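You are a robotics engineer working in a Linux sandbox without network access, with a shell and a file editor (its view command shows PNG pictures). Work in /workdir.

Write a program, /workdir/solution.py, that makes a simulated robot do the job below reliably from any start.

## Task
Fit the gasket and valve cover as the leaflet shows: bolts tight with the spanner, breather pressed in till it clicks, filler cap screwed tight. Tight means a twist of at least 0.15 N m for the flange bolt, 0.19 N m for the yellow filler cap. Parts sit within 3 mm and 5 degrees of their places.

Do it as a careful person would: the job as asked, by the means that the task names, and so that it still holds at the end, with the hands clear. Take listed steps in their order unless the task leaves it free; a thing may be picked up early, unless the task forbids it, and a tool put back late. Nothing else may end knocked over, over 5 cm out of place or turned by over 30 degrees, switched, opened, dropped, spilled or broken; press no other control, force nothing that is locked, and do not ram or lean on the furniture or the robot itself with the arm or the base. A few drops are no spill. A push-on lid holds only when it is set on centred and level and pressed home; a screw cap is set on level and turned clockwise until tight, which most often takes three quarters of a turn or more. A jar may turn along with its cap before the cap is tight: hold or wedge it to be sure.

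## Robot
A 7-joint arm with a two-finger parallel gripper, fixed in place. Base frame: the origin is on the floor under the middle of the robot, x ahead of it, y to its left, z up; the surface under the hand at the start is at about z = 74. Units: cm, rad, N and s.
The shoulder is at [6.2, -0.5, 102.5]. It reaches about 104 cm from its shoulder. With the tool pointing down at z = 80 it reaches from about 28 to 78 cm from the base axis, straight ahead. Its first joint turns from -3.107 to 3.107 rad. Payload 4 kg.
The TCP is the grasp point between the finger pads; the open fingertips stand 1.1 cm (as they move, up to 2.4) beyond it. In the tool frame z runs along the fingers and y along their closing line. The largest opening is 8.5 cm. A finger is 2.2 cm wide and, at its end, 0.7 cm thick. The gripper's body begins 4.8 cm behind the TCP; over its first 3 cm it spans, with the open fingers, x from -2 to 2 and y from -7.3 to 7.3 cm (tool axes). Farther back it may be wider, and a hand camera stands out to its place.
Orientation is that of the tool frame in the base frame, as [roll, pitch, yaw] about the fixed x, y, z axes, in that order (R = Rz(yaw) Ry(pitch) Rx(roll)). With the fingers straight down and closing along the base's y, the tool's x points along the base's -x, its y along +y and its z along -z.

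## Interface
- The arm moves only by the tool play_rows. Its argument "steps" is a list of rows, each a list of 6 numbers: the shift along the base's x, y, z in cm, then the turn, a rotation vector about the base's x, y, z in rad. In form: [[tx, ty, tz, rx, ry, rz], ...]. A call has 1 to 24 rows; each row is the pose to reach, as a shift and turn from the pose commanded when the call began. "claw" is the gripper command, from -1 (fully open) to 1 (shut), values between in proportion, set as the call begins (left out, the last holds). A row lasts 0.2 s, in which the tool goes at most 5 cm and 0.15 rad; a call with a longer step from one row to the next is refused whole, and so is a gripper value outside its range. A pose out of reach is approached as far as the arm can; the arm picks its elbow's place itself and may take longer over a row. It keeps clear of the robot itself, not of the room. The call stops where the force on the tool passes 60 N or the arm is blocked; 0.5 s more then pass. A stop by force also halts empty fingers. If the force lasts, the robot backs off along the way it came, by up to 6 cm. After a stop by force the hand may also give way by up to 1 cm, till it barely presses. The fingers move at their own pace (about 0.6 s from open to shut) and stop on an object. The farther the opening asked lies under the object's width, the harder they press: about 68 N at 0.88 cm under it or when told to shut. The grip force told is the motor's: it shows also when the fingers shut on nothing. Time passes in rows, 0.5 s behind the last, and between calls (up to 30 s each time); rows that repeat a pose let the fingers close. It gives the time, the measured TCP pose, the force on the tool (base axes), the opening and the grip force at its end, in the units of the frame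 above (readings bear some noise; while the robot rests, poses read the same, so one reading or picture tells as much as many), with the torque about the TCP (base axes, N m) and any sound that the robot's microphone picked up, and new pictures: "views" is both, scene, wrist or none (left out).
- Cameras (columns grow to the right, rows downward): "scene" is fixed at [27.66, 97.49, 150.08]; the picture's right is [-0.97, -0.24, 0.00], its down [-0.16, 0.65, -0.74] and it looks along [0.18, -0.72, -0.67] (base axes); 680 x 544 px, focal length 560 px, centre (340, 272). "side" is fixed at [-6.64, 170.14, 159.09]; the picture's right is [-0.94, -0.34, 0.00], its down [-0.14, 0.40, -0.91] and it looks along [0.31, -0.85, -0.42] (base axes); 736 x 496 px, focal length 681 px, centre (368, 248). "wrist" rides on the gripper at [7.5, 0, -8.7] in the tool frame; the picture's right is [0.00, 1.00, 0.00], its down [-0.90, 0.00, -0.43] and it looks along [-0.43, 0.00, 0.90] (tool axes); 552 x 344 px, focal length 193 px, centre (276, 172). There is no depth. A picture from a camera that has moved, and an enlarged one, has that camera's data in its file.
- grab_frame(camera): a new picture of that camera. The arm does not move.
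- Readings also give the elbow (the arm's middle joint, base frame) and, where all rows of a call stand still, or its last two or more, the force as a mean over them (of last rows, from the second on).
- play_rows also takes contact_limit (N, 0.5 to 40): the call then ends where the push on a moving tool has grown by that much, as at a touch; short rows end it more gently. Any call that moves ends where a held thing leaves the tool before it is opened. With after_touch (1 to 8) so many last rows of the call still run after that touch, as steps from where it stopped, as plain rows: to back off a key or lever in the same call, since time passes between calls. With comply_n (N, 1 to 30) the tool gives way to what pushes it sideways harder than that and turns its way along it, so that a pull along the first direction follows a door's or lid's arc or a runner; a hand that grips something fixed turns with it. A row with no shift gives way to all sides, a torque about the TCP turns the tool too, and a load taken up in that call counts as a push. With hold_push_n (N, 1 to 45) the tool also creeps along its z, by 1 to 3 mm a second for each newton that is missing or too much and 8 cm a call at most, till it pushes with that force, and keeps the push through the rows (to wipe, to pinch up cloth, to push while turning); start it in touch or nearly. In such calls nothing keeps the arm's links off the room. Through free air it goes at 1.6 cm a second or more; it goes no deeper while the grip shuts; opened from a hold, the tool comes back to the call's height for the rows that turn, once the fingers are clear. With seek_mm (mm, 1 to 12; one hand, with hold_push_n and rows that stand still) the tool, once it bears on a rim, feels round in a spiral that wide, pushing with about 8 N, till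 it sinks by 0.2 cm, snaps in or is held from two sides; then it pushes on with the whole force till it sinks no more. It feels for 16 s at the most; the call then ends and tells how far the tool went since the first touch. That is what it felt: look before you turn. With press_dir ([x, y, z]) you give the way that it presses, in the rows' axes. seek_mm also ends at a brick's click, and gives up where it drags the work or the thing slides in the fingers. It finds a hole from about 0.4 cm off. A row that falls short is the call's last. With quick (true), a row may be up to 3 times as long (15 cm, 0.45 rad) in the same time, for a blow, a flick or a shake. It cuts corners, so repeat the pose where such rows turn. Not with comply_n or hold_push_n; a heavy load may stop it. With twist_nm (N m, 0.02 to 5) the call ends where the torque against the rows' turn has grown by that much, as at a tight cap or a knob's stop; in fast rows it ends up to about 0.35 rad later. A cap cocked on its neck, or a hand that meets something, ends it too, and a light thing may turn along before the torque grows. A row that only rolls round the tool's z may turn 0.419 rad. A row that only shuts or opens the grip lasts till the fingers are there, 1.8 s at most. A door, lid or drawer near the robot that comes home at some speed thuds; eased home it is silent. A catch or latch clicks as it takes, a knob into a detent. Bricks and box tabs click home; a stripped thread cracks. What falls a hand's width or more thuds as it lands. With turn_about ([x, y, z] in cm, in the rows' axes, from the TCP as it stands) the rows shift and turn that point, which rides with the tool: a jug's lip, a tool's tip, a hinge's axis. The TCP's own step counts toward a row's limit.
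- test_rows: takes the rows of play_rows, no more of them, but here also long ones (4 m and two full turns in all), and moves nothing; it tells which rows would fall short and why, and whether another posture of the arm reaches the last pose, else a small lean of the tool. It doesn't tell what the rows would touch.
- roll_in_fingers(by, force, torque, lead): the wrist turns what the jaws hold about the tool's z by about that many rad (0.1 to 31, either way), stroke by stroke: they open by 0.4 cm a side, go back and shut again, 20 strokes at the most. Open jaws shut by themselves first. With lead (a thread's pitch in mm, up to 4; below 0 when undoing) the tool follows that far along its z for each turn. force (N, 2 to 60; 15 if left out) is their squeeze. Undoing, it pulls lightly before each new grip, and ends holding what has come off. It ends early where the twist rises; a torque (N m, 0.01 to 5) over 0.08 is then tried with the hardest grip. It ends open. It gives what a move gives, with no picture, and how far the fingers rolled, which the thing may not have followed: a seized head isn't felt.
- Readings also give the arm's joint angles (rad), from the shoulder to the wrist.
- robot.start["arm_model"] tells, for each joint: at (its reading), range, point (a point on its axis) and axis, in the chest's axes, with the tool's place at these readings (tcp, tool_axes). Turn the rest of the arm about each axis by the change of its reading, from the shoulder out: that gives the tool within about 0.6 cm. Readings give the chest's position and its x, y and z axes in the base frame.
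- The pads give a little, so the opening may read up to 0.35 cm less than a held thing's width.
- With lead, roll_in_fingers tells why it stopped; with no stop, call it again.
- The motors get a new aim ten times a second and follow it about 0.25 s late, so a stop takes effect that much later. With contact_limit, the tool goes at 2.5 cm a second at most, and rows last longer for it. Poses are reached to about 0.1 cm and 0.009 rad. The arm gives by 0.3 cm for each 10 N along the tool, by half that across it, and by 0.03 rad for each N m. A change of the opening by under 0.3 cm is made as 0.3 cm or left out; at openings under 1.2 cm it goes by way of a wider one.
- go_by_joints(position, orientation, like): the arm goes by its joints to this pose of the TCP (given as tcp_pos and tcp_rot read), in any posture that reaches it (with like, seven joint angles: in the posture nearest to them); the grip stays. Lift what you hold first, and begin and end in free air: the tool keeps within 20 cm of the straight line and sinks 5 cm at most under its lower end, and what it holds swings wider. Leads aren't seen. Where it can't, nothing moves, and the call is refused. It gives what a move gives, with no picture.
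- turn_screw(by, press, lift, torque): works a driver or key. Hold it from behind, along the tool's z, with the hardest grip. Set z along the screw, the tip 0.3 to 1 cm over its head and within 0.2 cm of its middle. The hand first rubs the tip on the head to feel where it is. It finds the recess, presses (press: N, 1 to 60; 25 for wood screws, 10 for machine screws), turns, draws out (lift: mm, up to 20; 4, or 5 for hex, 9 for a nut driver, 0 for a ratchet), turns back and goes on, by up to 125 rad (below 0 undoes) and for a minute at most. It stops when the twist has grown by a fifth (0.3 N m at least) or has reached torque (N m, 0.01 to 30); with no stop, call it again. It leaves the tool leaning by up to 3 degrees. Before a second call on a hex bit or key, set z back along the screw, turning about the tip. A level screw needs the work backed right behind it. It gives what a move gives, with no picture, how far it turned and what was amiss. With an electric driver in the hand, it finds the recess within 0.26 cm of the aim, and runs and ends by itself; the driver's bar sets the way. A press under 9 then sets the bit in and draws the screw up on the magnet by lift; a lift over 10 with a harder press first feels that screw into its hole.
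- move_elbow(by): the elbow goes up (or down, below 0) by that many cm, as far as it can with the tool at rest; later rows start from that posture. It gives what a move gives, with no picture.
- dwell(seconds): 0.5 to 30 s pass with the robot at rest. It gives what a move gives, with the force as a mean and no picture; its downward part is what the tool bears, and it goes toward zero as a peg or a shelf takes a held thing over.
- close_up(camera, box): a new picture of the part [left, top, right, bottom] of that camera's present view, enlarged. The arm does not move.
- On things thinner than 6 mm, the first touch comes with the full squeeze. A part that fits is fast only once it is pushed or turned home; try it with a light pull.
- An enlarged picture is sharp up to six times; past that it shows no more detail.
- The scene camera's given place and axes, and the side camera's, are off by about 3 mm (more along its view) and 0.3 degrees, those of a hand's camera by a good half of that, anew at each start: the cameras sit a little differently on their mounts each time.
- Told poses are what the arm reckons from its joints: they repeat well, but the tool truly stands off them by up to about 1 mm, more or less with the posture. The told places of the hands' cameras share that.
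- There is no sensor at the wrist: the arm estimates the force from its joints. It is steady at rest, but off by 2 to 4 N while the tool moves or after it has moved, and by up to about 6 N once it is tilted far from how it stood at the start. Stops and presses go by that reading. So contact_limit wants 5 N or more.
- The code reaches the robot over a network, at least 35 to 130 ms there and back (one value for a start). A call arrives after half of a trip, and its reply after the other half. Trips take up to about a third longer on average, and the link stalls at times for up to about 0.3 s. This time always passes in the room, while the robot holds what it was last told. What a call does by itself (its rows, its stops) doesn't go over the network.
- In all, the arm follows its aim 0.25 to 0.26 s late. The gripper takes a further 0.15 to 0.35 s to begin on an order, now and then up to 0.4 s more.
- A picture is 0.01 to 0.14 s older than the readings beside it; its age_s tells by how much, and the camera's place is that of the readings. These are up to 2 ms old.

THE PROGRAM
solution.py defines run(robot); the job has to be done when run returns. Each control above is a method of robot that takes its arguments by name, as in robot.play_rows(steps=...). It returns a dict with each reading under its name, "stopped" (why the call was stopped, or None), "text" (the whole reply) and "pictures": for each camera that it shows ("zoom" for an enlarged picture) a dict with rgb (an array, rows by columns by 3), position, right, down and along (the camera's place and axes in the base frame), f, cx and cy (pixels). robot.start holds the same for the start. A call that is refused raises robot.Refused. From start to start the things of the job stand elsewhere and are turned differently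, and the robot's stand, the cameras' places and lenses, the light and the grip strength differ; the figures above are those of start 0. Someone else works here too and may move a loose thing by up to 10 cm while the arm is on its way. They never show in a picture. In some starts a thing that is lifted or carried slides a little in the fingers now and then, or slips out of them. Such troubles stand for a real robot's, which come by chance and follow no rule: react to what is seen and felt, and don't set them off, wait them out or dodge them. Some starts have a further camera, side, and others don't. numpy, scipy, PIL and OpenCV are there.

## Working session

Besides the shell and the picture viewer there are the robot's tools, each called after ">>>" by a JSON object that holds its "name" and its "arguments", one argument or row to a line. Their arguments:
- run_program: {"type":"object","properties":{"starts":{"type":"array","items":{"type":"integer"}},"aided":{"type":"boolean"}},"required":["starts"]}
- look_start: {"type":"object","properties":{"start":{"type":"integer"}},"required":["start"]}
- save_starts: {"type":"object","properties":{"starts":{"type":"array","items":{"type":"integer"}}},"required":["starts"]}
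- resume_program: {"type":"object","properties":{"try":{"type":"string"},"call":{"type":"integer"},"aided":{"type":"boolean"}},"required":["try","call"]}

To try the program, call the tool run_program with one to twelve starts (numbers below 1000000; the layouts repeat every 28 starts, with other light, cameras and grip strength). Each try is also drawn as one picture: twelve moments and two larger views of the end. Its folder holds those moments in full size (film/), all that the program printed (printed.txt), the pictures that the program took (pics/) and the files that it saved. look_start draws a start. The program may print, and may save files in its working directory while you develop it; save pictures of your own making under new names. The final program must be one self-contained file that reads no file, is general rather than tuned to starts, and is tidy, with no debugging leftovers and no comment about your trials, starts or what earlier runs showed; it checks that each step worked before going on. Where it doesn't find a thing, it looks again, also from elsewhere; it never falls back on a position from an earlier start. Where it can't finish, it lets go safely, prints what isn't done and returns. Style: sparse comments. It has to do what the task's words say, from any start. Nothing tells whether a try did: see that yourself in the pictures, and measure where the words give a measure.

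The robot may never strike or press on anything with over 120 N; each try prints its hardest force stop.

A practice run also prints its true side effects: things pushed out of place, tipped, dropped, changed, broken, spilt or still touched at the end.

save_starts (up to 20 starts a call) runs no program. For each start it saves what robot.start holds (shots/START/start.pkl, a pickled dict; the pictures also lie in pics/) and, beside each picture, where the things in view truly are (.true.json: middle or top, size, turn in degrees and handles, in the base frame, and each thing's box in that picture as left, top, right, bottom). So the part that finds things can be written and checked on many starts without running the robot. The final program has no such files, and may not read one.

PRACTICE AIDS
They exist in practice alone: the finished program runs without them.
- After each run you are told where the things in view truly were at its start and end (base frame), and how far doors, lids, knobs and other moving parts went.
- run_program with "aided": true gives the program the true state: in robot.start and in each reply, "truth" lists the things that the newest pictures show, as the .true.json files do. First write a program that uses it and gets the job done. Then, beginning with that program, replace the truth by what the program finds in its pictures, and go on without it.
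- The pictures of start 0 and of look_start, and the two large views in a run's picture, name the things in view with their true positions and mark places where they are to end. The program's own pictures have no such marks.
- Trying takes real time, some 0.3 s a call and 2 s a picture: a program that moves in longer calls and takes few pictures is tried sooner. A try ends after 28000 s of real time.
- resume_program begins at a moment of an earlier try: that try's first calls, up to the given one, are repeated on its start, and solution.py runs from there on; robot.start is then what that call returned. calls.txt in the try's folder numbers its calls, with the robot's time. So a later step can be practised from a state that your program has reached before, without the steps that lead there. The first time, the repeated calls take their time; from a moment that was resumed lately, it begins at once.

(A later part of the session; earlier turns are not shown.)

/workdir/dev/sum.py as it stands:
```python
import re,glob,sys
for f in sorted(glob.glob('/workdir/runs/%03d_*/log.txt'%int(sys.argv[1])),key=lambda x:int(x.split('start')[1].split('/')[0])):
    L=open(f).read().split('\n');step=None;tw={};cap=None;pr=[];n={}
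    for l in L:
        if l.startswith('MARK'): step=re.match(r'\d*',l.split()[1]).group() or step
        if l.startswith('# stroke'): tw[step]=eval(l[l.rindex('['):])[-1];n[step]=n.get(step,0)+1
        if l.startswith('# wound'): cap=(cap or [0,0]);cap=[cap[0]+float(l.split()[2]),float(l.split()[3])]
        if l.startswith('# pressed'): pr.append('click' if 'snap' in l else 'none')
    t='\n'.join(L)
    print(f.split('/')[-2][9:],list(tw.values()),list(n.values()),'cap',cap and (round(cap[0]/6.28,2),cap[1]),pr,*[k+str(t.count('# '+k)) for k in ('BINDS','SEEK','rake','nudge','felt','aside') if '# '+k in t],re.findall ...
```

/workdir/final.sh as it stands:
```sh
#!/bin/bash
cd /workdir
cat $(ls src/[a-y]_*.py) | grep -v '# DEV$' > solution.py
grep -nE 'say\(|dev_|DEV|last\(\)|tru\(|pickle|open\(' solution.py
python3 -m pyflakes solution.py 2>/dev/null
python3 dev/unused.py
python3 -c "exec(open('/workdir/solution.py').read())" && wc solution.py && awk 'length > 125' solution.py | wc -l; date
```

>>> {"name": "run_program", "arguments": {
  "starts": [144,145,146,147,148,149,150,151,152,153,154,155]
}}

```text
start 144: the program ran to its end; ended at 1975 s after 697 calls; force stops 0; side effects: none; picture: runs/050_start144/film.png
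truly, at the start (base frame, cm): cork gasket middle [61.0, -20.5, 75.5], turned -90.0 degrees; small valve cover middle [65.0, 35.0, 76.7], turned 175.0 degrees; flange bolt middle [47.6, 6.3, 74.5], turned -161.0 degrees; flange bolt middle [51.9, 6.8, 74.5], turned -22.0 degrees; flange bolt middle [50.5, 22.2, 74.5], turned 134.0 degrees; flange bolt middle [39.4, 17.4, 74.5], turned -157.0 degrees; breather valve middle [40.2, 36.0, 74.9], turned 101.0 degrees; yellow filler cap middle [42.8, 25.4, 75.7], turned 51.0 degrees
truly, at the end (base frame, cm): cork gasket middle [62.0, 9.9, 81.9], turned -90.0 degrees; small valve cover middle [62.0, 10.0, 84.8], turned -90.0 degrees; flange bolt middle [55.6, 0.5, 83.8], turned 4.0 degrees; flange bolt middle [68.4, 15.5, 83.8], turned 169.0 degrees; flange bolt middle [68.4, 4.5, 83.8], turned 43.0 degrees; flange bolt middle [55.6, 19.5, 83.8], turned -80.0 degrees; breather valve middle [61.9, 1.5, 87.2], turned -105.0 degrees; yellow filler cap middle [62.0, 18.2, 87.3], turned 60.0 degrees; combination spanner middle [44.5, -17.1, 75.8], turned -90.0 degrees
DONE

start 145: the program ran to its end; ended at 2236 s after 871 calls; force stops 0; side effects: none; picture: runs/050_start145/film.png
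truly, at the start (base frame, cm): cork gasket middle [66.0, -10.5, 75.5], turned -90.0 degrees; small valve cover middle [67.9, 52.4, 76.7], turned -104.0 degrees; flange bolt middle [42.3, 19.9, 74.3], turned -175.0 degrees; flange bolt middle [44.5, 38.3, 74.5], turned 157.0 degrees; flange bolt middle [43.6, 8.6, 74.5], turned 43.0 degrees; flange bolt middle [46.0, 30.4, 74.5], turned 178.0 degrees; breather valve middle [46.8, 35.8, 74.9], turned -130.0 degrees; yellow filler cap middle [46.9, 56.8, 75.7], turned -176.0 degrees; combination spanner middle [49.5, -7.0, 75.8], turned -90.0 degrees
truly, at the end (base frame, cm): cork gasket middle [67.1, 20.0, 81.9], turned -90.0 degrees; small valve cover middle [67.1, 20.1, 84.8], turned -90.0 degrees; flange bolt middle [73.4, 14.5, 83.8], turned 81.0 degrees; flange bolt middle [73.4, 25.5, 83.8], turned -173.0 degrees; flange bolt middle [60.6, 10.5, 83.8], turned -49.0 degrees; flange bolt middle [60.6, 29.5, 83.8], turned -4.0 degrees; breather valve middle [67.1, 11.6, 87.2], turned -73.0 degrees; yellow filler cap middle [67.1, 28.3, 87.3], turned 0.0 degrees; combination spanner middle [49.6, -7.0, 75.8], turned -89.0 degrees; leaflet middle [89.0, 13.9, 87.3], turned -102.0 degrees
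DONE 5 the bolt slipped out of the fingers; 7 the bolt slipped out of the fingers; 7 the bolt slipped out of the fingers; 13 the breather slipped out of the fingers

start 146: the program ran to its end; ended at 2185 s after 769 calls; force stops 0; side effects: none; picture: runs/050_start146/film.png
truly, at the start (base frame, cm): cork gasket middle [51.0, -0.5, 75.5], turned -90.0 degrees; small valve cover middle [52.8, 66.0, 76.7], turned 89.0 degrees; flange bolt middle [58.5, 45.3, 74.9], turned 62.0 degrees; flange bolt middle [44.9, 47.8, 74.5], turned 93.0 degrees; flange bolt middle [50.4, 14.7, 74.5], turned -68.0 degrees; flange bolt middle [29.4, 18.1, 74.5], turned -96.0 degrees; breather valve middle [30.8, 62.8, 74.9], turned 104.0 degrees; yellow filler cap middle [39.7, 31.7, 75.7], turned 64.0 degrees; combination spanner middle [34.5, 3.0, 75.8], turned -90.0 degrees
truly, at the end (base frame, cm): cork gasket middle [52.0, 29.9, 81.9], turned -90.0 degrees; small valve cover middle [52.1, 30.0, 84.8], turned -90.0 degrees; flange bolt middle [58.4, 24.5, 83.8], turned -116.0 degrees; flange bolt middle [45.6, 20.5, 83.8], turned -86.0 degrees; flange bolt middle [58.4, 35.5, 83.8], turned -27.0 degrees; flange bolt middle [45.6, 39.5, 83.8], turned -82.0 degrees; breather valve middle [52.1, 21.5, 87.2], turned -75.0 degrees; yellow filler cap middle [52.1, 38.2, 87.3], turned -150.0 degrees; combination spanner middle [34.5, 2.8, 75.8], turned -90.0 degrees
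DONE 7 the bolt was not gripped; 7 the bolt was not gripped

start 147: the program ran to its end; ended at 1959 s after 713 calls; force stops 0; side effects: none; picture: runs/050_start147/film.png
truly, at the start (base frame, cm): cork gasket middle [66.0, -15.5, 75.5], turned -90.0 degrees; small valve cover middle [68.2, 36.8, 76.7], turned -179.0 degrees; flange bolt middle [44.0, 39.5, 74.5], turned 162.0 degrees; flange bolt middle [44.0, 4.0, 74.5], turned -161.0 degrees; flange bolt middle [52.7, 1.0, 74.5], turned 130.0 degrees; flange bolt middle [56.2, 18.4, 74.5], turned 49.0 degrees; breather valve middle [49.5, 52.2, 74.9], turned -73.0 degrees; yellow filler cap middle [65.4, 51.1, 75.7], turned 41.0 degrees
truly, at the end (base frame, cm): cork gasket middle [66.9, 15.0, 81.9], turned -90.0 degrees; small valve cover middle [66.9, 15.1, 84.8], turned -90.0 degrees; flange bolt middle [60.6, 24.5, 83.8], turned -18.0 degrees; flange bolt middle [73.4, 9.5, 83.8], turned 79.0 degrees; flange bolt middle [60.6, 5.5, 83.8], turned 44.0 degrees; flange bolt middle [73.4, 20.5, 83.8], turned -146.0 degrees; breather valve middle [66.9, 6.6, 87.2], turned -104.0 degrees; yellow filler cap middle [66.9, 23.3, 87.3], turned -165.0 degrees; combination spanner middle [49.6, -12.0, 75.8], turned -91.0 degrees
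DONE 7 the bolt slipped out of the fingers; 7 the bolt slipped out of the fingers

start 148: the program ran to its end; ended at 2242 s after 828 calls; force stops 0; side effects: none; picture: runs/050_start148/film.png
truly, at the start (base frame, cm): cork gasket middle [61.0, -20.5, 75.5], turned -90.0 degrees; small valve cover middle [66.9, 46.0, 76.7], turned -103.0 degrees; flange bolt middle [45.0, -3.9, 74.5], turned -117.0 degrees; flange bolt middle [58.7, -5.6, 74.5], turned 132.0 degrees; flange bolt middle [51.5, -1.0, 74.5], turned 143.0 degrees; flange bolt middle [48.7, 6.9, 74.5], turned 111.0 degrees; breather valve middle [47.3, 16.8, 74.9], turned 90.0 degrees; yellow filler cap middle [48.3, 23.9, 75.7], turned -4.0 degrees; combination spanner middle [44.5, -17.0, 75.8], turned -90.0 degrees
truly, at the end (base frame, cm): cork gasket middle [62.0, 10.0, 81.9], turned -90.0 degrees; small valve cover middle [62.0, 10.1, 84.8], turned -90.0 degrees; flange bolt middle [55.6, 19.5, 83.8], turned -56.0 degrees; flange bolt middle [55.6, 0.5, 83.8], turned -163.0 degrees; flange bolt middle [68.4, 4.5, 83.8], turned 129.0 degrees; flange bolt middle [68.4, 15.5, 83.8], turned -114.0 degrees; breather valve middle [62.0, 1.6, 87.2], turned 41.0 degrees; yellow filler cap middle [62.0, 18.3, 87.3], turned 0.0 degrees; combination spanner middle [44.5, -17.1, 75.8], turned -90.0 degrees
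DONE 6 the bolt slipped out of the fingers; 6 the bolt slipped out of the fingers; 13 the breather slipped out of the fingers; 13 the breather slipped out of the fingers

start 149: the program ran to its end; ended at 2344 s after 857 calls; force stops 0; side effects: none; picture: runs/050_start149/film.png
truly, at the start (base frame, cm): cork gasket middle [71.0, -15.5, 75.5], turned -90.0 degrees; small valve cover middle [74.4, 41.1, 76.7], turned 8.0 degrees; flange bolt middle [54.5, 39.5, 74.7], turned 43.0 degrees; flange bolt middle [53.8, 44.7, 74.5], turned -100.0 degrees; flange bolt middle [46.9, 38.9, 74.4], turned -91.0 degrees; flange bolt middle [60.1, 26.1, 74.5], turned -144.0 degrees; breather valve middle [51.2, 55.5, 74.9], turned 102.0 degrees; yellow filler cap middle [50.4, 26.1, 75.7], turned -125.0 degrees
truly, at the end (base frame, cm): cork gasket middle [72.0, 15.0, 81.9], turned -90.0 degrees; small valve cover middle [72.0, 14.9, 84.8], turned -90.0 degrees; flange bolt middle [65.6, 5.5, 83.8], turned 64.0 degrees; flange bolt middle [78.4, 9.5, 83.8], turned 60.0 degrees; flange bolt middle [65.6, 24.5, 83.8], turned 37.0 degrees; flange bolt middle [78.4, 20.5, 83.8], turned -111.0 degrees; breather valve middle [72.0, 6.4, 87.2], turned 172.0 degrees; yellow filler cap middle [72.0, 23.1, 87.3], turned -120.0 degrees; combination spanner middle [54.4, -11.9, 75.8], turned -90.0 degrees
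DONE 7 the bolt slipped out of the fingers

start 150: the program ran to its end; ended at 2099 s after 775 calls; force stops 0; side effects: none; picture: runs/050_start150/film.png
truly, at the start (base frame, cm): cork gasket middle [66.0, -15.5, 75.5], turned -90.0 degrees; small valve cover middle [69.7, 50.2, 76.7], turned 105.0 degrees; flange bolt middle [69.4, 32.4, 74.5], turned 151.0 degrees; flange bolt middle [54.1, 18.4, 74.5], turned 93.0 degrees; flange bolt middle [54.4, 5.0, 74.5], turned -172.0 degrees; flange bolt middle [54.3, 32.4, 74.5], turned 78.0 degrees; breather valve middle [55.1, 24.9, 74.9], turned 123.0 degrees; yellow filler cap middle [52.3, 49.0, 75.7], turned 26.0 degrees
truly, at the end (base frame, cm): cork gasket middle [67.0, 15.0, 81.9], turned -90.0 degrees; small valve cover middle [67.0, 14.9, 84.8], turned -90.0 degrees; flange bolt middle [73.4, 9.5, 83.8], turned 84.0 degrees; flange bolt middle [73.4, 20.5, 83.8], turned -48.0 degrees; flange bolt middle [60.6, 5.5, 83.8], turned 22.0 degrees; flange bolt middle [60.6, 24.5, 83.8], turned -52.0 degrees; breather valve middle [67.0, 6.4, 87.3], turned -49.0 degrees; yellow filler cap middle [67.1, 23.1, 87.3], turned 60.0 degrees; combination spanner middle [49.5, -12.0, 75.8], turned -90.0 degrees
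DONE 3 the cover slipped out of the fingers; 7 the bolt slipped out of the fingers

start 151: the program ran to its end; ended at 2073 s after 777 calls; force stops 0; side effects: none; picture: runs/050_start151/film.png
truly, at the start (base frame, cm): cork gasket middle [56.0, -15.5, 75.5], turned -90.0 degrees; small valve cover middle [58.2, 48.8, 76.7], turned 75.0 degrees; flange bolt middle [47.0, 16.1, 74.9], turned -163.0 degrees; flange bolt middle [35.5, 36.7, 74.5], turned 160.0 degrees; flange bolt middle [43.4, 28.8, 74.5], turned 118.0 degrees; flange bolt middle [33.1, 29.6, 74.5], turned -86.0 degrees; breather valve middle [38.2, 25.7, 74.9], turned 114.0 degrees; yellow filler cap middle [38.6, 48.4, 75.7], turned -91.0 degrees; combination spanner middle [39.5, -12.0, 75.8], turned -90.0 degrees
truly, at the end (base frame, cm): cork gasket middle [57.0, 15.0, 81.9], turned -90.0 degrees; small valve cover middle [57.0, 14.9, 84.8], turned -90.0 degrees; flange bolt middle [63.4, 9.5, 83.8], turned -148.0 degrees; flange bolt middle [63.4, 20.5, 83.8], turned 158.0 degrees; flange bolt middle [50.6, 5.5, 83.8], turned 86.0 degrees; flange bolt middle [50.6, 24.5, 83.8], turned -87.0 degrees; breather valve middle [57.0, 6.4, 87.3], turned -86.0 degrees; yellow filler cap middle [57.0, 23.1, 87.3], turned 0.0 degrees; combination spanner middle [39.5, -12.1, 75.8], turned -90.0 degrees
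DONE 5 the bolt slipped out of the fingers; 5 the bolt slipped out of the fingers; 12 the spanner slipped out of the fingers

start 152: the program ran to its end; ended at 2124 s after 801 calls; force stops 0; side effects: none; picture: runs/050_start152/film.png
truly, at the start (base frame, cm): cork gasket middle [61.0, -15.5, 75.5], turned -90.0 degrees; small valve cover middle [62.6, 52.1, 76.7], turned -99.0 degrees; flange bolt middle [50.7, 13.1, 74.5], turned -162.0 degrees; flange bolt middle [52.0, 33.3, 74.5], turned -174.0 degrees; flange bolt middle [50.7, 4.8, 74.5], turned -19.0 degrees; flange bolt middle [49.3, -15.8, 74.5], turned -107.0 degrees; breather valve middle [39.5, 25.9, 74.9], turned 58.0 degrees; yellow filler cap middle [42.8, 54.8, 75.7], turned -13.0 degrees
truly, at the end (base frame, cm): cork gasket middle [62.0, 15.1, 81.9], turned -90.0 degrees; small valve cover middle [62.0, 15.0, 84.8], turned -90.0 degrees; flange bolt middle [55.6, 24.5, 83.8], turned -43.0 degrees; flange bolt middle [68.4, 9.5, 83.8], turned 87.0 degrees; flange bolt middle [68.4, 20.5, 83.8], turned 108.0 degrees; flange bolt middle [55.6, 5.5, 83.8], turned -77.0 degrees; breather valve middle [62.0, 6.5, 87.2], turned -104.0 degrees; yellow filler cap middle [62.0, 23.2, 87.3], turned 1.0 degrees; combination spanner middle [44.5, -12.1, 75.8], turned -90.0 degrees
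DONE 4 the bolt slipped out of the fingers

start 153: the program ran to its end; ended at 1959 s after 699 calls; force stops 0; side effects: none; picture: runs/050_start153/film.png
truly, at the start (base frame, cm): cork gasket middle [56.0, -15.5, 75.5], turned -90.0 degrees; small valve cover middle [58.8, 44.1, 76.7], turned 89.0 degrees; flange bolt middle [47.6, 32.4, 74.5], turned 76.0 degrees; flange bolt middle [41.4, 34.1, 74.7], turned -53.0 degrees; flange bolt middle [45.9, 48.0, 74.5], turned -176.0 degrees; flange bolt middle [43.0, 3.7, 74.5], turned 177.0 degrees; breather valve middle [33.9, 16.1, 74.9], turned 1.0 degrees; yellow filler cap middle [36.6, 42.3, 75.7], turned 74.0 degrees
truly, at the end (base frame, cm): cork gasket middle [57.0, 14.9, 81.9], turned -90.0 degrees; small valve cover middle [56.9, 15.0, 84.8], turned -90.0 degrees; flange bolt middle [63.4, 9.5, 83.8], turned 81.0 degrees; flange bolt middle [50.6, 5.5, 83.8], turned 66.0 degrees; flange bolt middle [50.6, 24.5, 83.8], turned -24.0 degrees; flange bolt middle [63.4, 20.5, 83.8], turned -77.0 degrees; breather valve middle [56.9, 6.5, 87.3], turned -74.0 degrees; yellow filler cap middle [56.9, 23.2, 87.3], turned 60.0 degrees; combination spanner middle [39.5, -11.9, 75.8], turned -90.0 degrees
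DONE 2 the gasket slipped out of the fingers

start 154: the program ran to its end; ended at 1876 s after 684 calls; force stops 0; side effects: none; picture: runs/050_start154/film.png
truly, at the start (base frame, cm): cork gasket middle [28.6, -57.6, 75.5], turned -135.0 degrees; small valve cover middle [74.0, -18.3, 76.7], turned -45.0 degrees; flange bolt middle [63.6, -23.4, 74.5], turned 61.0 degrees; flange bolt middle [37.9, -35.8, 74.9], turned 142.0 degrees; flange bolt middle [53.9, -12.2, 74.7], turned -1.0 degrees; flange bolt middle [36.8, -18.9, 74.5], turned -154.0 degrees; breather valve middle [43.9, -26.4, 74.9], turned -144.0 degrees; yellow filler cap middle [65.4, 4.6, 75.7], turned -63.0 degrees; combination spanner middle [19.4, -43.5, 75.8], turned -135.0 degrees
truly, at the end (base frame, cm): cork gasket middle [50.9, -36.8, 81.9], turned -135.0 degrees; small valve cover middle [50.9, -36.8, 84.8], turned -135.0 degrees; flange bolt middle [51.6, -45.2, 83.8], turned 26.0 degrees; flange bolt middle [53.1, -25.5, 83.8], turned -156.0 degrees; flange bolt middle [59.3, -37.4, 83.8], turned -121.0 degrees; flange bolt middle [39.7, -39.0, 83.8], turned 17.0 degrees; breather valve middle [44.9, -42.8, 87.2], turned -137.0 degrees; yellow filler cap middle [56.7, -31.0, 87.3], turned 0.0 degrees; combination spanner middle [19.4, -43.5, 75.8], turned -134.0 degrees
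DONE 4 the bolt slipped out of the fingers

start 155: the program ran to its end; ended at 2099 s after 768 calls; force stops 0; side effects: none; picture: runs/050_start155/film.png
truly, at the start (base frame, cm): cork gasket middle [65.9, -10.2, 75.5], turned -91.0 degrees; small valve cover middle [69.0, 43.7, 76.7], turned 179.0 degrees; flange bolt middle [48.7, 4.9, 74.5], turned -155.0 degrees; flange bolt middle [42.9, 47.7, 74.5], turned 91.0 degrees; flange bolt middle [53.2, 11.0, 74.5], turned -22.0 degrees; flange bolt middle [49.2, 32.6, 74.5], turned -152.0 degrees; breather valve middle [51.2, 36.8, 75.0], turned -109.0 degrees; yellow filler cap middle [55.1, 20.5, 75.7], turned 13.0 degrees; combination spanner middle [49.5, -7.0, 75.8], turned -90.0 degrees
truly, at the end (base frame, cm): cork gasket middle [66.9, 20.0, 81.9], turned -90.0 degrees; small valve cover middle [66.9, 19.9, 84.8], turned -90.0 degrees; flange bolt middle [60.6, 10.5, 83.8], turned 135.0 degrees; flange bolt middle [60.6, 29.5, 83.8], turned -36.0 degrees; flange bolt middle [73.4, 14.5, 83.8], turned 69.0 degrees; flange bolt middle [73.4, 25.5, 83.8], turned -51.0 degrees; breather valve middle [66.9, 11.4, 87.2], turned -102.0 degrees; yellow filler cap middle [67.0, 28.1, 87.3], turned -150.0 degrees; combination spanner middle [49.5, -7.1, 75.8], turned -90.0 degrees
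DONE 5 the bolt slipped out of the fingers; 6 the bolt slipped out of the fingers
```

```bash
cd /workdir; python3 dev/sum.py 50
```

```text
144 [0.79, 0.62, 0.81, 1.03] [2, 3, 3, 3] cap (1.5, 0.89) ['click'] rake1 aside4 96
145 [0.81, 0.86, 0.61, 0.72] [2, 4, 3, 3] cap (1.5, 0.77) ['click'] BINDS1 SEEK4 aside3 104
146 [0.65, 0.66, 0.89, 0.8] [3, 3, 3, 3] cap (1.5, 0.69) ['click'] rake1 aside6 119
147 [0.68, 0.62, 0.68, 0.8] [2, 3, 3, 3] cap (1.54, 1.1) ['click'] rake1 felt1 aside3 105
148 [0.93, 0.77, 0.76, 0.62] [3, 3, 3, 3] cap (1.5, 0.78) ['click'] felt1 aside6 115
149 [0.84, 0.9, 0.77, 0.75] [3, 3, 3, 3] cap (1.5, 0.72) ['click'] aside1 82
150 [0.68, 0.52, 0.81, 0.9] [3, 2, 3, 3] cap (1.5, 0.7) ['click'] felt1 aside5 108
151 [0.7, 0.58, 0.87, 0.72] [3, 3, 3, 4] cap (1.5, 0.84) ['click'] felt2 aside4 94
152 [0.79, 0.97, 0.69, 0.76] [3, 3, 2, 3] cap (1.5, 0.61) ['click'] SEEK5 aside5 88
153 [0.77, 0.79, 0.58, 0.82] [3, 3, 3, 3] cap (1.5, 0.77) ['click'] aside2 93
154 [0.94, 0.76, 0.78, 0.96] [3, 3, 3, 3] cap (1.5, 0.66) ['click'] aside3 84
155 [0.75, 0.66, 0.67, 0.71] [3, 2, 3, 3] cap (1.5, 1.01) ['click'] aside3 90
```

```bash
cd /workdir && ./final.sh && rm -rf src_v11 && cp -r src src_v11 && cp solution.py final_v11.py && wc solution.py && grep -n -i -E "DEV|debug|open\(|pickle|truth" solution.py | head
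```

```text
  2515  15449 124323 solution.py
0
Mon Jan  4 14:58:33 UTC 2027
  2515  15449 124323 solution.py
```

>>> {"name": "run_program", "arguments": {
  "starts": [156,157,158,159,160,161,162,163,164,165,166,167]
}}

```text
start 156: the program ran to its end; ended at 1821 s after 630 calls; force stops 0; side effects: none; picture: runs/051_start156/film.png
truly, at the start (base frame, cm): cork gasket middle [56.0, -25.5, 75.5], turned -90.0 degrees; small valve cover middle [60.2, 42.2, 76.7], turned -88.0 degrees; flange bolt middle [44.9, 24.7, 74.5], turned -122.0 degrees; flange bolt middle [37.4, 20.5, 74.5], turned 66.0 degrees; flange bolt middle [43.9, 17.6, 74.5], turned 121.0 degrees; flange bolt middle [46.8, -9.4, 74.5], turned -175.0 degrees; breather valve middle [53.2, 24.4, 74.9], turned -135.0 degrees; yellow filler cap middle [38.2, 34.0, 75.7], turned -163.0 degrees
truly, at the end (base frame, cm): cork gasket middle [57.0, 4.9, 81.9], turned -90.0 degrees; small valve cover middle [57.0, 5.0, 84.8], turned -90.0 degrees; flange bolt middle [50.6, -4.5, 83.8], turned 40.0 degrees; flange bolt middle [50.6, 14.5, 83.8], turned 21.0 degrees; flange bolt middle [63.4, 10.5, 83.8], turned -99.0 degrees; flange bolt middle [63.4, -0.5, 83.8], turned -145.0 degrees; breather valve middle [57.0, -3.5, 87.2], turned -104.0 degrees; yellow filler cap middle [57.0, 13.2, 87.3], turned -15.0 degrees; combination spanner middle [39.4, -22.0, 75.8], turned -89.0 degrees
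Done.

start 157: the program ran to its end; ended at 1918 s after 666 calls; force stops 0; side effects: none; picture: runs/051_start157/film.png
truly, at the start (base frame, cm): cork gasket middle [61.0, -5.5, 75.5], turned -90.0 degrees; small valve cover middle [58.7, 56.7, 76.7], turned -76.0 degrees; flange bolt middle [75.9, 38.1, 74.5], turned 113.0 degrees; flange bolt middle [49.1, 3.2, 74.5], turned 154.0 degrees; flange bolt middle [51.2, 13.8, 74.5], turned 117.0 degrees; flange bolt middle [41.7, 40.1, 74.5], turned -142.0 degrees; breather valve middle [50.0, 24.6, 74.9], turned -102.0 degrees; yellow filler cap middle [41.4, 53.9, 75.7], turned 1.0 degrees; combination spanner middle [44.5, -2.0, 75.8], turned -90.0 degrees
truly, at the end (base frame, cm): cork gasket middle [62.0, 25.0, 81.9], turned -90.0 degrees; small valve cover middle [62.0, 25.0, 84.8], turned -90.0 degrees; flange bolt middle [68.4, 30.5, 83.8], turned 138.0 degrees; flange bolt middle [55.6, 15.5, 83.8], turned -17.0 degrees; flange bolt middle [68.4, 19.5, 83.8], turned 113.0 degrees; flange bolt middle [55.6, 34.5, 83.8], turned 41.0 degrees; breather valve middle [62.0, 16.5, 87.2], turned -84.0 degrees; yellow filler cap middle [62.0, 33.2, 87.3], turned 0.0 degrees; combination spanner middle [44.5, -2.0, 75.8], turned -90.0 degrees
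put in bolt 4: the bolt slipped out of the fingers
put in bolt 4: the bolt slipped out of the fingers
screw the filler cap on: the filler cap slipped out of the fingers
Done.

start 158: the program ran to its end; ended at 1861 s after 672 calls; force stops 0; side effects: none; picture: runs/051_start158/film.png
truly, at the start (base frame, cm): cork gasket middle [7.4, -78.8, 75.5], turned -135.0 degrees; small valve cover middle [63.0, -32.7, 76.7], turned -131.0 degrees; flange bolt middle [14.2, -39.7, 74.5], turned -131.0 degrees; flange bolt middle [24.2, -42.8, 74.5], turned 147.0 degrees; flange bolt middle [-0.9, -71.2, 74.5], turned 74.0 degrees; flange bolt middle [4.8, -52.8, 74.5], turned 116.0 degrees; breather valve middle [43.6, -49.1, 74.9], turned 114.0 degrees; yellow filler cap middle [40.4, -34.3, 75.7], turned 85.0 degrees
truly, at the end (base frame, cm): cork gasket middle [29.7, -58.0, 81.9], turned -135.0 degrees; small valve cover middle [29.7, -58.0, 84.8], turned -135.0 degrees; flange bolt middle [30.3, -66.4, 83.8], turned -11.0 degrees; flange bolt middle [18.5, -60.2, 83.8], turned -71.0 degrees; flange bolt middle [38.1, -58.6, 83.8], turned -128.0 degrees; flange bolt middle [31.9, -46.7, 83.8], turned -116.0 degrees; breather valve middle [23.7, -64.0, 87.2], turned 89.0 degrees; yellow filler cap middle [35.5, -52.2, 87.3], turned 0.0 degrees; combination spanner middle [-1.8, -64.7, 75.8], turned -134.0 degrees
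Done.

start 159: the program ran to its end; ended at 2624 s after 1039 calls; force stops 0; side effects: none; picture: runs/051_start159/film.png
truly, at the start (base frame, cm): cork gasket middle [71.0, -25.5, 75.5], turned -90.0 degrees; small valve cover middle [78.6, 43.8, 76.7], turned 52.0 degrees; flange bolt middle [57.3, 29.8, 74.7], turned -45.0 degrees; flange bolt middle [71.5, 23.5, 74.5], turned -55.0 degrees; flange bolt middle [56.4, -7.8, 74.5], turned 147.0 degrees; flange bolt middle [62.5, 0.5, 74.9], turned -171.0 degrees; breather valve middle [55.4, 41.1, 74.9], turned -21.0 degrees; yellow filler cap middle [50.1, 18.0, 75.7], turned 169.0 degrees; combination spanner middle [54.5, -22.0, 75.8], turned -90.0 degrees
truly, at the end (base frame, cm): cork gasket middle [71.9, 5.0, 81.9], turned -90.0 degrees; small valve cover middle [72.1, 5.1, 84.8], turned -90.0 degrees; flange bolt middle [65.6, 14.5, 83.8], turned 160.0 degrees; flange bolt middle [65.6, -4.5, 83.8], turned 19.0 degrees; flange bolt middle [78.4, -0.5, 83.8], turned -95.0 degrees; flange bolt middle [78.4, 10.5, 83.8], turned -111.0 degrees; breather valve middle [72.0, -3.4, 87.2], turned 180.0 degrees; yellow filler cap middle [72.1, 13.3, 87.3], turned 0.0 degrees; combination spanner middle [54.4, -21.9, 75.8], turned -90.0 degrees
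put in bolt 1: the bolt slipped out of the fingers
put in bolt 2: the bolt slipped out of the fingers
put in bolt 2: the bolt has shifted in the fingers
put in bolt 2: the bolt slipped out of the fingers
put in bolt 4: the bolt slipped out of the fingers
Done.

start 160: the program ran to its end; ended at 1995 s after 701 calls; force stops 0; side effects: none; picture: runs/051_start160/film.png
truly, at the start (base frame, cm): cork gasket middle [56.0, -5.5, 75.5], turned -90.0 degrees; small valve cover middle [56.9, 57.5, 76.7], turned 62.0 degrees; flange bolt middle [44.2, 6.6, 74.5], turned 142.0 degrees; flange bolt middle [35.3, 9.7, 74.5], turned -83.0 degrees; flange bolt middle [45.7, 13.0, 74.5], turned 172.0 degrees; flange bolt middle [44.0, 19.3, 74.5], turned 129.0 degrees; breather valve middle [37.1, 62.9, 74.9], turned -149.0 degrees; yellow filler cap middle [37.8, 54.4, 75.7], turned -161.0 degrees; combination spanner middle [39.5, -2.0, 75.8], turned -90.0 degrees
truly, at the end (base frame, cm): cork gasket middle [57.0, 25.1, 81.9], turned -90.0 degrees; small valve cover middle [57.0, 25.0, 84.8], turned -90.0 degrees; flange bolt middle [50.6, 34.5, 83.8], turned -13.0 degrees; flange bolt middle [50.6, 15.5, 83.8], turned 35.0 degrees; flange bolt middle [63.4, 19.5, 83.8], turned 67.0 degrees; flange bolt middle [63.4, 30.5, 83.8], turned 114.0 degrees; breather valve middle [57.0, 16.5, 87.2], turned -90.0 degrees; yellow filler cap middle [57.0, 33.2, 87.3], turned 0.0 degrees; combination spanner middle [39.5, -1.8, 75.8], turned -90.0 degrees
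lay the cover: the cover is no longer where it was
Done.

start 161: the program ran to its end; ended at 2303 s after 825 calls; force stops 0; side effects: none; picture: runs/051_start161/film.png
truly, at the start (base frame, cm): cork gasket middle [57.6, 28.7, 75.5], turned -45.0 degrees; small valve cover middle [9.7, 79.3, 76.7], turned -37.0 degrees; flange bolt middle [32.8, 70.8, 74.5], turned 154.0 degrees; flange bolt middle [8.3, 59.3, 74.5], turned 144.0 degrees; flange bolt middle [37.8, 31.5, 74.5], turned -55.0 degrees; flange bolt middle [16.8, 52.5, 74.5], turned 131.0 degrees; breather valve middle [19.0, 59.7, 74.9], turned 113.0 degrees; yellow filler cap middle [1.0, 63.5, 75.7], turned 91.0 degrees; combination spanner middle [43.5, 19.4, 75.8], turned -45.0 degrees
truly, at the end (base frame, cm): cork gasket middle [36.8, 50.9, 81.9], turned -45.0 degrees; small valve cover middle [36.8, 50.9, 84.8], turned -45.0 degrees; flange bolt middle [37.4, 59.3, 83.8], turned -63.0 degrees; flange bolt middle [38.9, 39.7, 83.8], turned -141.0 degrees; flange bolt middle [25.5, 53.1, 83.8], turned 8.0 degrees; flange bolt middle [45.2, 51.6, 83.8], turned 108.0 degrees; breather valve middle [42.8, 44.9, 87.2], turned -66.0 degrees; yellow filler cap middle [31.0, 56.7, 87.3], turned 0.0 degrees; combination spanner middle [43.5, 19.5, 75.8], turned -45.0 degrees
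put in bolt 4: the bolt does not stand in its hole
put in bolt 4: the bolt cannot be reached
put in bolt 4: the bolt was not gripped
Done.

start 162: the program ran to its end; ended at 2413 s after 924 calls; force stops 0; side effects: none; picture: runs/051_start162/film.png
truly, at the start (base frame, cm): cork gasket middle [71.0, -25.5, 75.5], turned -90.0 degrees; small valve cover middle [72.1, 34.7, 76.7], turned 84.0 degrees; flange bolt middle [59.5, 21.2, 74.5], turned 179.0 degrees; flange bolt middle [54.7, 15.6, 74.9], turned 110.0 degrees; flange bolt middle [59.6, 12.8, 74.5], turned 178.0 degrees; flange bolt middle [59.7, 0.8, 74.5], turned 138.0 degrees; breather valve middle [48.9, 0.1, 74.9], turned -152.0 degrees; yellow filler cap middle [56.1, 38.5, 75.7], turned -7.0 degrees; combination spanner middle [54.5, -22.0, 75.8], turned -90.0 degrees
truly, at the end (base frame, cm): cork gasket middle [71.9, 5.0, 81.9], turned -90.0 degrees; small valve cover middle [71.9, 4.9, 84.8], turned -90.0 degrees; flange bolt middle [78.4, 10.5, 83.8], turned 168.0 degrees; flange bolt middle [65.6, 14.5, 83.8], turned 49.0 degrees; flange bolt middle [65.6, -4.5, 83.8], turned 38.0 degrees; flange bolt middle [78.4, -0.5, 83.8], turned 88.0 degrees; breather valve middle [71.9, -3.6, 87.2], turned -105.0 degrees; yellow filler cap middle [71.9, 13.1, 87.3], turned 3.0 degrees; combination spanner middle [54.6, -21.9, 75.8], turned 90.0 degrees
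put in bolt 3: the bolt slipped out of the fingers
put in bolt 4: the bolt slipped out of the fingers
put the spanner back: the spanner slipped out of the fingers
Done.

start 163: the program ran to its end; ended at 1809 s after 655 calls; force stops 0; side effects: none; picture: runs/051_start163/film.png
truly, at the start (base frame, cm): cork gasket middle [66.0, -20.5, 75.5], turned -90.0 degrees; small valve cover middle [70.9, 41.1, 76.7], turned 117.0 degrees; flange bolt middle [44.2, 5.1, 74.5], turned -174.0 degrees; flange bolt middle [51.1, -3.6, 74.5], turned -127.0 degrees; flange bolt middle [50.9, 40.4, 74.5], turned -168.0 degrees; flange bolt middle [54.7, -9.8, 74.5], turned -153.0 degrees; breather valve middle [54.3, 26.2, 74.9], turned 94.0 degrees; yellow filler cap middle [49.6, 48.2, 75.7], turned -175.0 degrees; combination spanner middle [49.5, -17.0, 75.8], turned -90.0 degrees
truly, at the end (base frame, cm): cork gasket middle [67.0, 10.0, 81.9], turned -90.0 degrees; small valve cover middle [67.1, 10.0, 84.8], turned -90.0 degrees; flange bolt middle [73.4, 4.5, 83.8], turned 69.0 degrees; flange bolt middle [60.6, 19.5, 83.8], turned -4.0 degrees; flange bolt middle [60.6, 0.5, 83.8], turned 46.0 degrees; flange bolt middle [73.4, 15.5, 83.8], turned -30.0 degrees; breather valve middle [67.1, 1.5, 87.2], turned -105.0 degrees; yellow filler cap middle [67.1, 18.2, 87.3], turned 1.0 degrees; combination spanner middle [49.5, -17.2, 75.8], turned -90.0 degrees
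Done.

start 164: the program ran to its end; ended at 1843 s after 635 calls; force stops 0; side effects: none; picture: runs/051_start164/film.png
truly, at the start (base frame, cm): cork gasket middle [66.0, -15.5, 75.5], turned -90.0 degrees; small valve cover middle [68.7, 48.4, 76.7], turned -75.0 degrees; flange bolt middle [46.2, 36.4, 74.5], turned -175.0 degrees; flange bolt middle [48.1, 53.7, 74.5], turned -24.0 degrees; flange bolt middle [42.3, 16.6, 74.5], turned -157.0 degrees; flange bolt middle [54.2, 0.8, 74.5], turned 166.0 degrees; breather valve middle [49.5, 29.3, 74.9], turned -3.0 degrees; yellow filler cap middle [51.8, 60.3, 75.7], turned 170.0 degrees
truly, at the end (base frame, cm): cork gasket middle [67.0, 15.0, 81.9], turned -90.0 degrees; small valve cover middle [67.0, 14.9, 84.8], turned -90.0 degrees; flange bolt middle [73.4, 20.5, 83.8], turned -17.0 degrees; flange bolt middle [60.6, 24.5, 83.8], turned 3.0 degrees; flange bolt middle [73.4, 9.5, 83.8], turned 1.0 degrees; flange bolt middle [60.6, 5.5, 83.8], turned 141.0 degrees; breather valve middle [66.9, 6.4, 87.2], turned -104.0 degrees; yellow filler cap middle [67.0, 23.1, 87.3], turned 31.0 degrees; combination spanner middle [49.5, -12.0, 75.8], turned -90.0 degrees
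Done.

start 165: the program ran to its end; ended at 2128 s after 769 calls; force stops 0; side effects: none; picture: runs/051_start165/film.png
truly, at the start (base frame, cm): cork gasket middle [61.0, -15.5, 75.5], turned -90.0 degrees; small valve cover middle [67.3, 44.2, 76.7], turned 79.0 degrees; flange bolt middle [50.2, 7.8, 74.5], turned 100.0 degrees; flange bolt middle [48.0, 13.3, 74.5], turned 178.0 degrees; flange bolt middle [40.6, 1.8, 74.5], turned -158.0 degrees; flange bolt middle [45.9, 27.7, 74.5], turned -143.0 degrees; breather valve middle [41.3, 42.8, 74.9], turned -21.0 degrees; yellow filler cap middle [49.4, 43.7, 75.7], turned 70.0 degrees; combination spanner middle [44.5, -12.0, 75.8], turned -90.0 degrees
truly, at the end (base frame, cm): cork gasket middle [61.9, 15.0, 81.9], turned -90.0 degrees; small valve cover middle [61.9, 15.0, 84.8], turned -90.0 degrees; flange bolt middle [55.6, 5.5, 83.8], turned 8.0 degrees; flange bolt middle [68.4, 9.5, 83.8], turned -61.0 degrees; flange bolt middle [55.6, 24.5, 83.8], turned -42.0 degrees; flange bolt middle [68.4, 20.5, 83.8], turned 89.0 degrees; breather valve middle [61.9, 6.5, 87.2], turned -90.0 degrees; yellow filler cap middle [61.9, 23.2, 87.3], turned 60.0 degrees; combination spanner middle [44.5, -12.1, 75.8], turned -90.0 degrees
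put in bolt 2: the bolt slipped out of the fingers
put in bolt 3: the bolt slipped out of the fingers
tighten bolt 1: the spanner slipped out of the fingers
Done.

start 166: the program ran to its end; ended at 1952 s after 730 calls; force stops 0; side effects: none; picture: runs/051_start166/film.png
truly, at the start (base frame, cm): cork gasket middle [61.0, -15.5, 75.5], turned -90.0 degrees; small valve cover middle [62.0, 52.1, 76.7], turned 82.0 degrees; flange bolt middle [44.7, 25.1, 74.7], turned 145.0 degrees; flange bolt middle [59.8, 35.5, 74.5], turned 62.0 degrees; flange bolt middle [49.7, 16.1, 74.5], turned 144.0 degrees; flange bolt middle [48.6, 31.7, 74.5], turned -29.0 degrees; breather valve middle [38.2, 25.9, 74.9], turned -103.0 degrees; yellow filler cap middle [43.7, 53.1, 75.7], turned -77.0 degrees; combination spanner middle [44.5, -12.0, 75.8], turned -90.0 degrees
truly, at the end (base frame, cm): cork gasket middle [62.0, 15.0, 81.9], turned -90.0 degrees; small valve cover middle [62.1, 15.0, 84.8], turned -90.0 degrees; flange bolt middle [55.6, 24.5, 83.8], turned -45.0 degrees; flange bolt middle [55.6, 5.5, 83.8], turned 55.0 degrees; flange bolt middle [68.4, 20.5, 83.8], turned 5.0 degrees; flange bolt middle [68.4, 9.5, 83.8], turned 49.0 degrees; breather valve middle [62.0, 6.5, 87.2], turned -78.0 degrees; yellow filler cap middle [62.1, 23.2, 87.3], turned 0.0 degrees; combination spanner middle [44.5, -12.1, 75.8], turned -90.0 degrees
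tighten bolt 1: the spanner slipped out of the fingers
Done.

start 167: the program ran to its end; ended at 2023 s after 708 calls; force stops 0; side effects: none; picture: runs/051_start167/film.png
truly, at the start (base frame, cm): cork gasket middle [56.0, -20.5, 75.5], turned -90.0 degrees; small valve cover middle [60.6, 41.5, 76.7], turned -94.0 degrees; flange bolt middle [42.4, -3.5, 74.5], turned -20.0 degrees; flange bolt middle [51.8, -5.7, 74.5], turned -85.0 degrees; flange bolt middle [45.0, 12.6, 74.5], turned -169.0 degrees; flange bolt middle [44.9, -5.3, 74.5], turned -118.0 degrees; breather valve middle [40.8, 24.4, 74.9], turned -90.0 degrees; yellow filler cap middle [46.7, 36.3, 75.7], turned -13.0 degrees
truly, at the end (base frame, cm): cork gasket middle [57.0, 10.0, 81.9], turned -90.0 degrees; small valve cover middle [57.0, 10.1, 84.8], turned -90.0 degrees; flange bolt middle [50.6, 19.5, 83.8], turned -51.0 degrees; flange bolt middle [63.4, 15.5, 83.8], turned 60.0 degrees; flange bolt middle [50.6, 0.5, 83.8], turned 39.0 degrees; flange bolt middle [63.4, 4.5, 83.8], turned 28.0 degrees; breather valve middle [57.0, 1.6, 87.2], turned -90.0 degrees; yellow filler cap middle [57.1, 18.3, 87.3], turned 0.0 degrees; combination spanner middle [39.6, -17.1, 75.8], turned -90.0 degrees
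Done.
```

View /workdir/runs/051_start162/film.png

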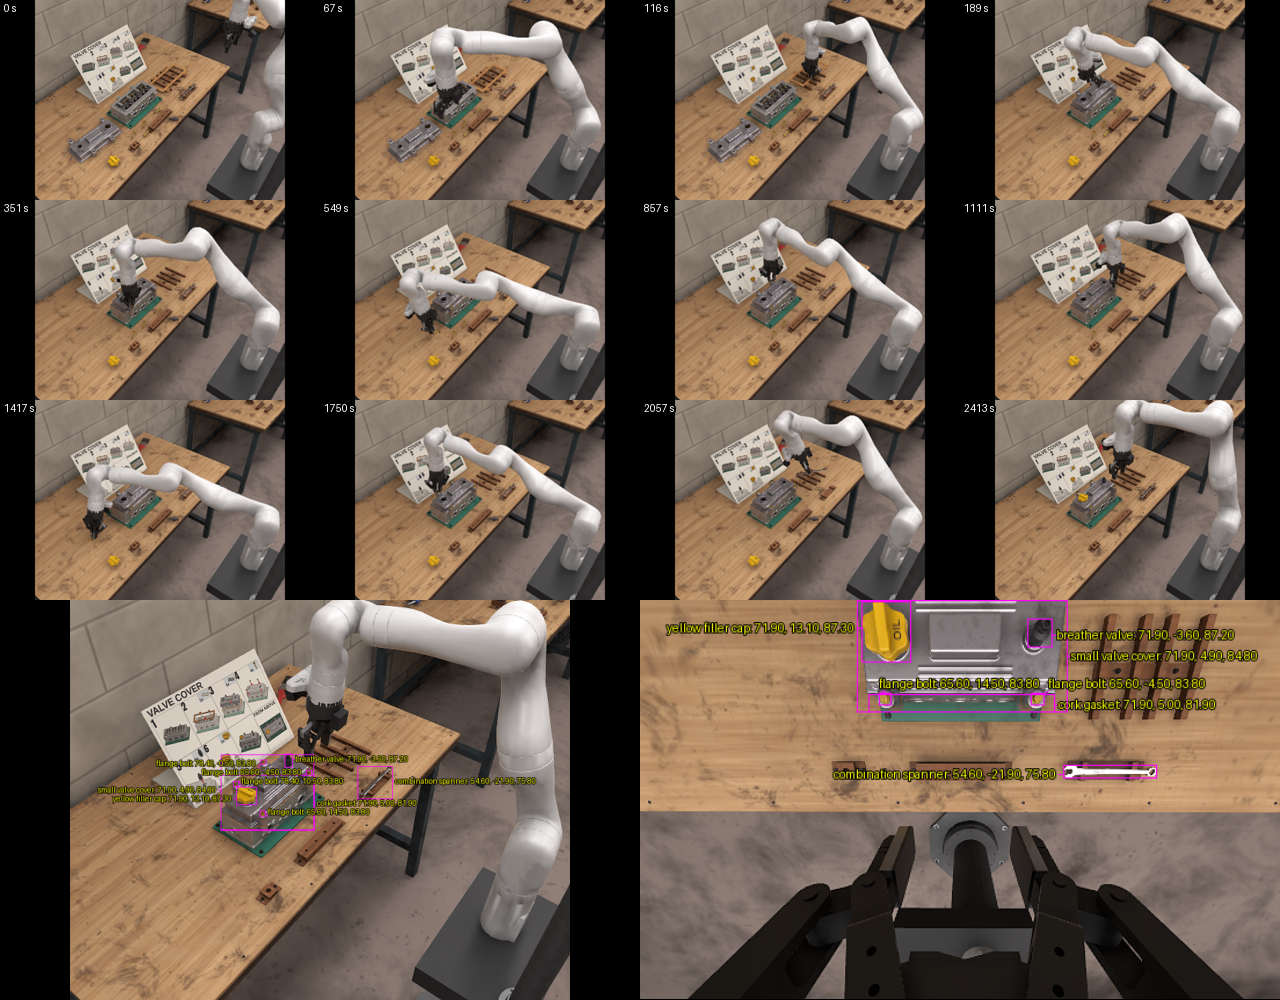

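```bash
cd /workdir && grep -n -i "spanner" solution.py | head -80; ls runs/051_start162
```

```text
136:    """The spanner stands on edge or leans on something."""
725:            if part is spanner and k != NOTHING and np.median(cue[there]) > 0.5:
748:        tilt = DICE.normal(size=(count, 2)) * DICE.random((count, 1)) * (0.5 if part is spanner else 1 if part.large else 3)
999:# The spanner's sides mirror the bench, so only its top counts. Its origin lies between the jaws, its shaft along -x.
1004:SPANNER = Shape(JAWS + [face([(-14.1, -0.3), (-14.1, 0.3), (-1.1, 0.5), (-1.1, -0.5)]), circle([-14.8, 0, 0], 0.77)],
1007:# All that can be told of a spanner that stands on edge or leans on something.
1029:        self.askew = self.freedom + (0, 0, 0.3, 0.08 * (shape not in (SPANNER, BREATHER)), 0.08, 0)
1036:        sides = (Pose(), OVER) if self.shape in (CAP, SPANNER, COVER) else (Pose(),)
1044:        if not self.round and self.shape is not SPANNER:
1062:spanner = Part("spanner", SPANNER, grey_cue, 0.55,
1066:stick = Part("spanner", STICK, None, 0.48, [Pose(Z * (TABLE + 0.6), rot(X * 0.55))])
1067:PARTS = (gasket, cover, bolt, spanner, breather, cap)
1216:HOMES = {spanner: [flat([-17.5, -27, 0], -np.pi / 2)], gasket: [Pose([-1, y - 30.5, 0]) for y in (0, 1, -1, 2, -2)]}
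1385:        if views and part is spanner:
1395:            raise Askew("the spanner does not lie flat")
1479:def spanner_holds():
1536:    (gasket, gasket_holds()), (cover, cover_holds()), (cap, cap_holds()), (spanner, spanner_holds()),
1820:            if part in (gasket, spanner) and spare < 0.25:
1879:        if self.part is spanner:
1899:        if self.likeness and not (self.part is spanner and self.sight_jaws()):
2012:    """The frame of a spanner's jaws, whichever side of it is up: x out of their mouth, z towards up."""
2031:        self.spanner_way, self.corners, self.jaw_height, self.cap_turns = None, {}, JAW_HEIGHT, 0.0
2215:        """The best stretch through which the spanner can turn a bolt, as (cost, slope, first yaw, last yaw); or None."""
2237:    def take_spanner(self, k):
2242:        if self.spanner_way is None:
2243:            self.spanner_way = sum((pose.R[:, 0] for pose in self.bench.loose[spanner]), ORIGIN)
2244:        self.hand.take(spanner, onward)
2246:    def return_spanner(self):
2248:        places = list(hand.free_places(spanner, None, None))
2250:            hand.put_down([place for place in places if place.R[:, 0] @ self.spanner_way >= 0])
2252:            thing = hand.locate(spanner, *bench.loose[spanner])
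2253:            if min(spanner.apart(thing, place) for place in places) < 2:
2255:            if not hand.move_aside(spanner, thing):
2256:                hand.free(spanner, thing)
2257:        raise Trouble("the spanner is not back on its rest")
2260:        """The tool pose that puts the spanner's jaws there."""
2266:    def bring_spanner(self, k):
2267:        """Brings the spanner's jaws before a bolt; returns their slope and the yaws between which they can swing."""
2272:            if not swing or spanner.apart(planned, hand.gripped) > 2.5:
2275:                self.take_spanner(k)
2283:        raise Trouble("the spanner cannot be brought to a bolt")
2295:        raise Trouble("the spanner's jaws are not seen before the bolt")
2343:        raise Trouble("the spanner binds on the bolt")
2346:        """Takes strokes until two in a row, each with the spanner set on anew, meet the full twist."""
2351:                slope, first, end = self.bring_spanner(k)
2362:                raise Trouble("the spanner was stopped beside the bolt")
2487:                + [("put the spanner back", self.return_spanner), ("press the breather in", self.fit_breather),
2512:            halted = halted or "spanner" not in name or job.hand.part is not None
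calls.txt
film
film.png
pics
printed.txt
solution.py
```

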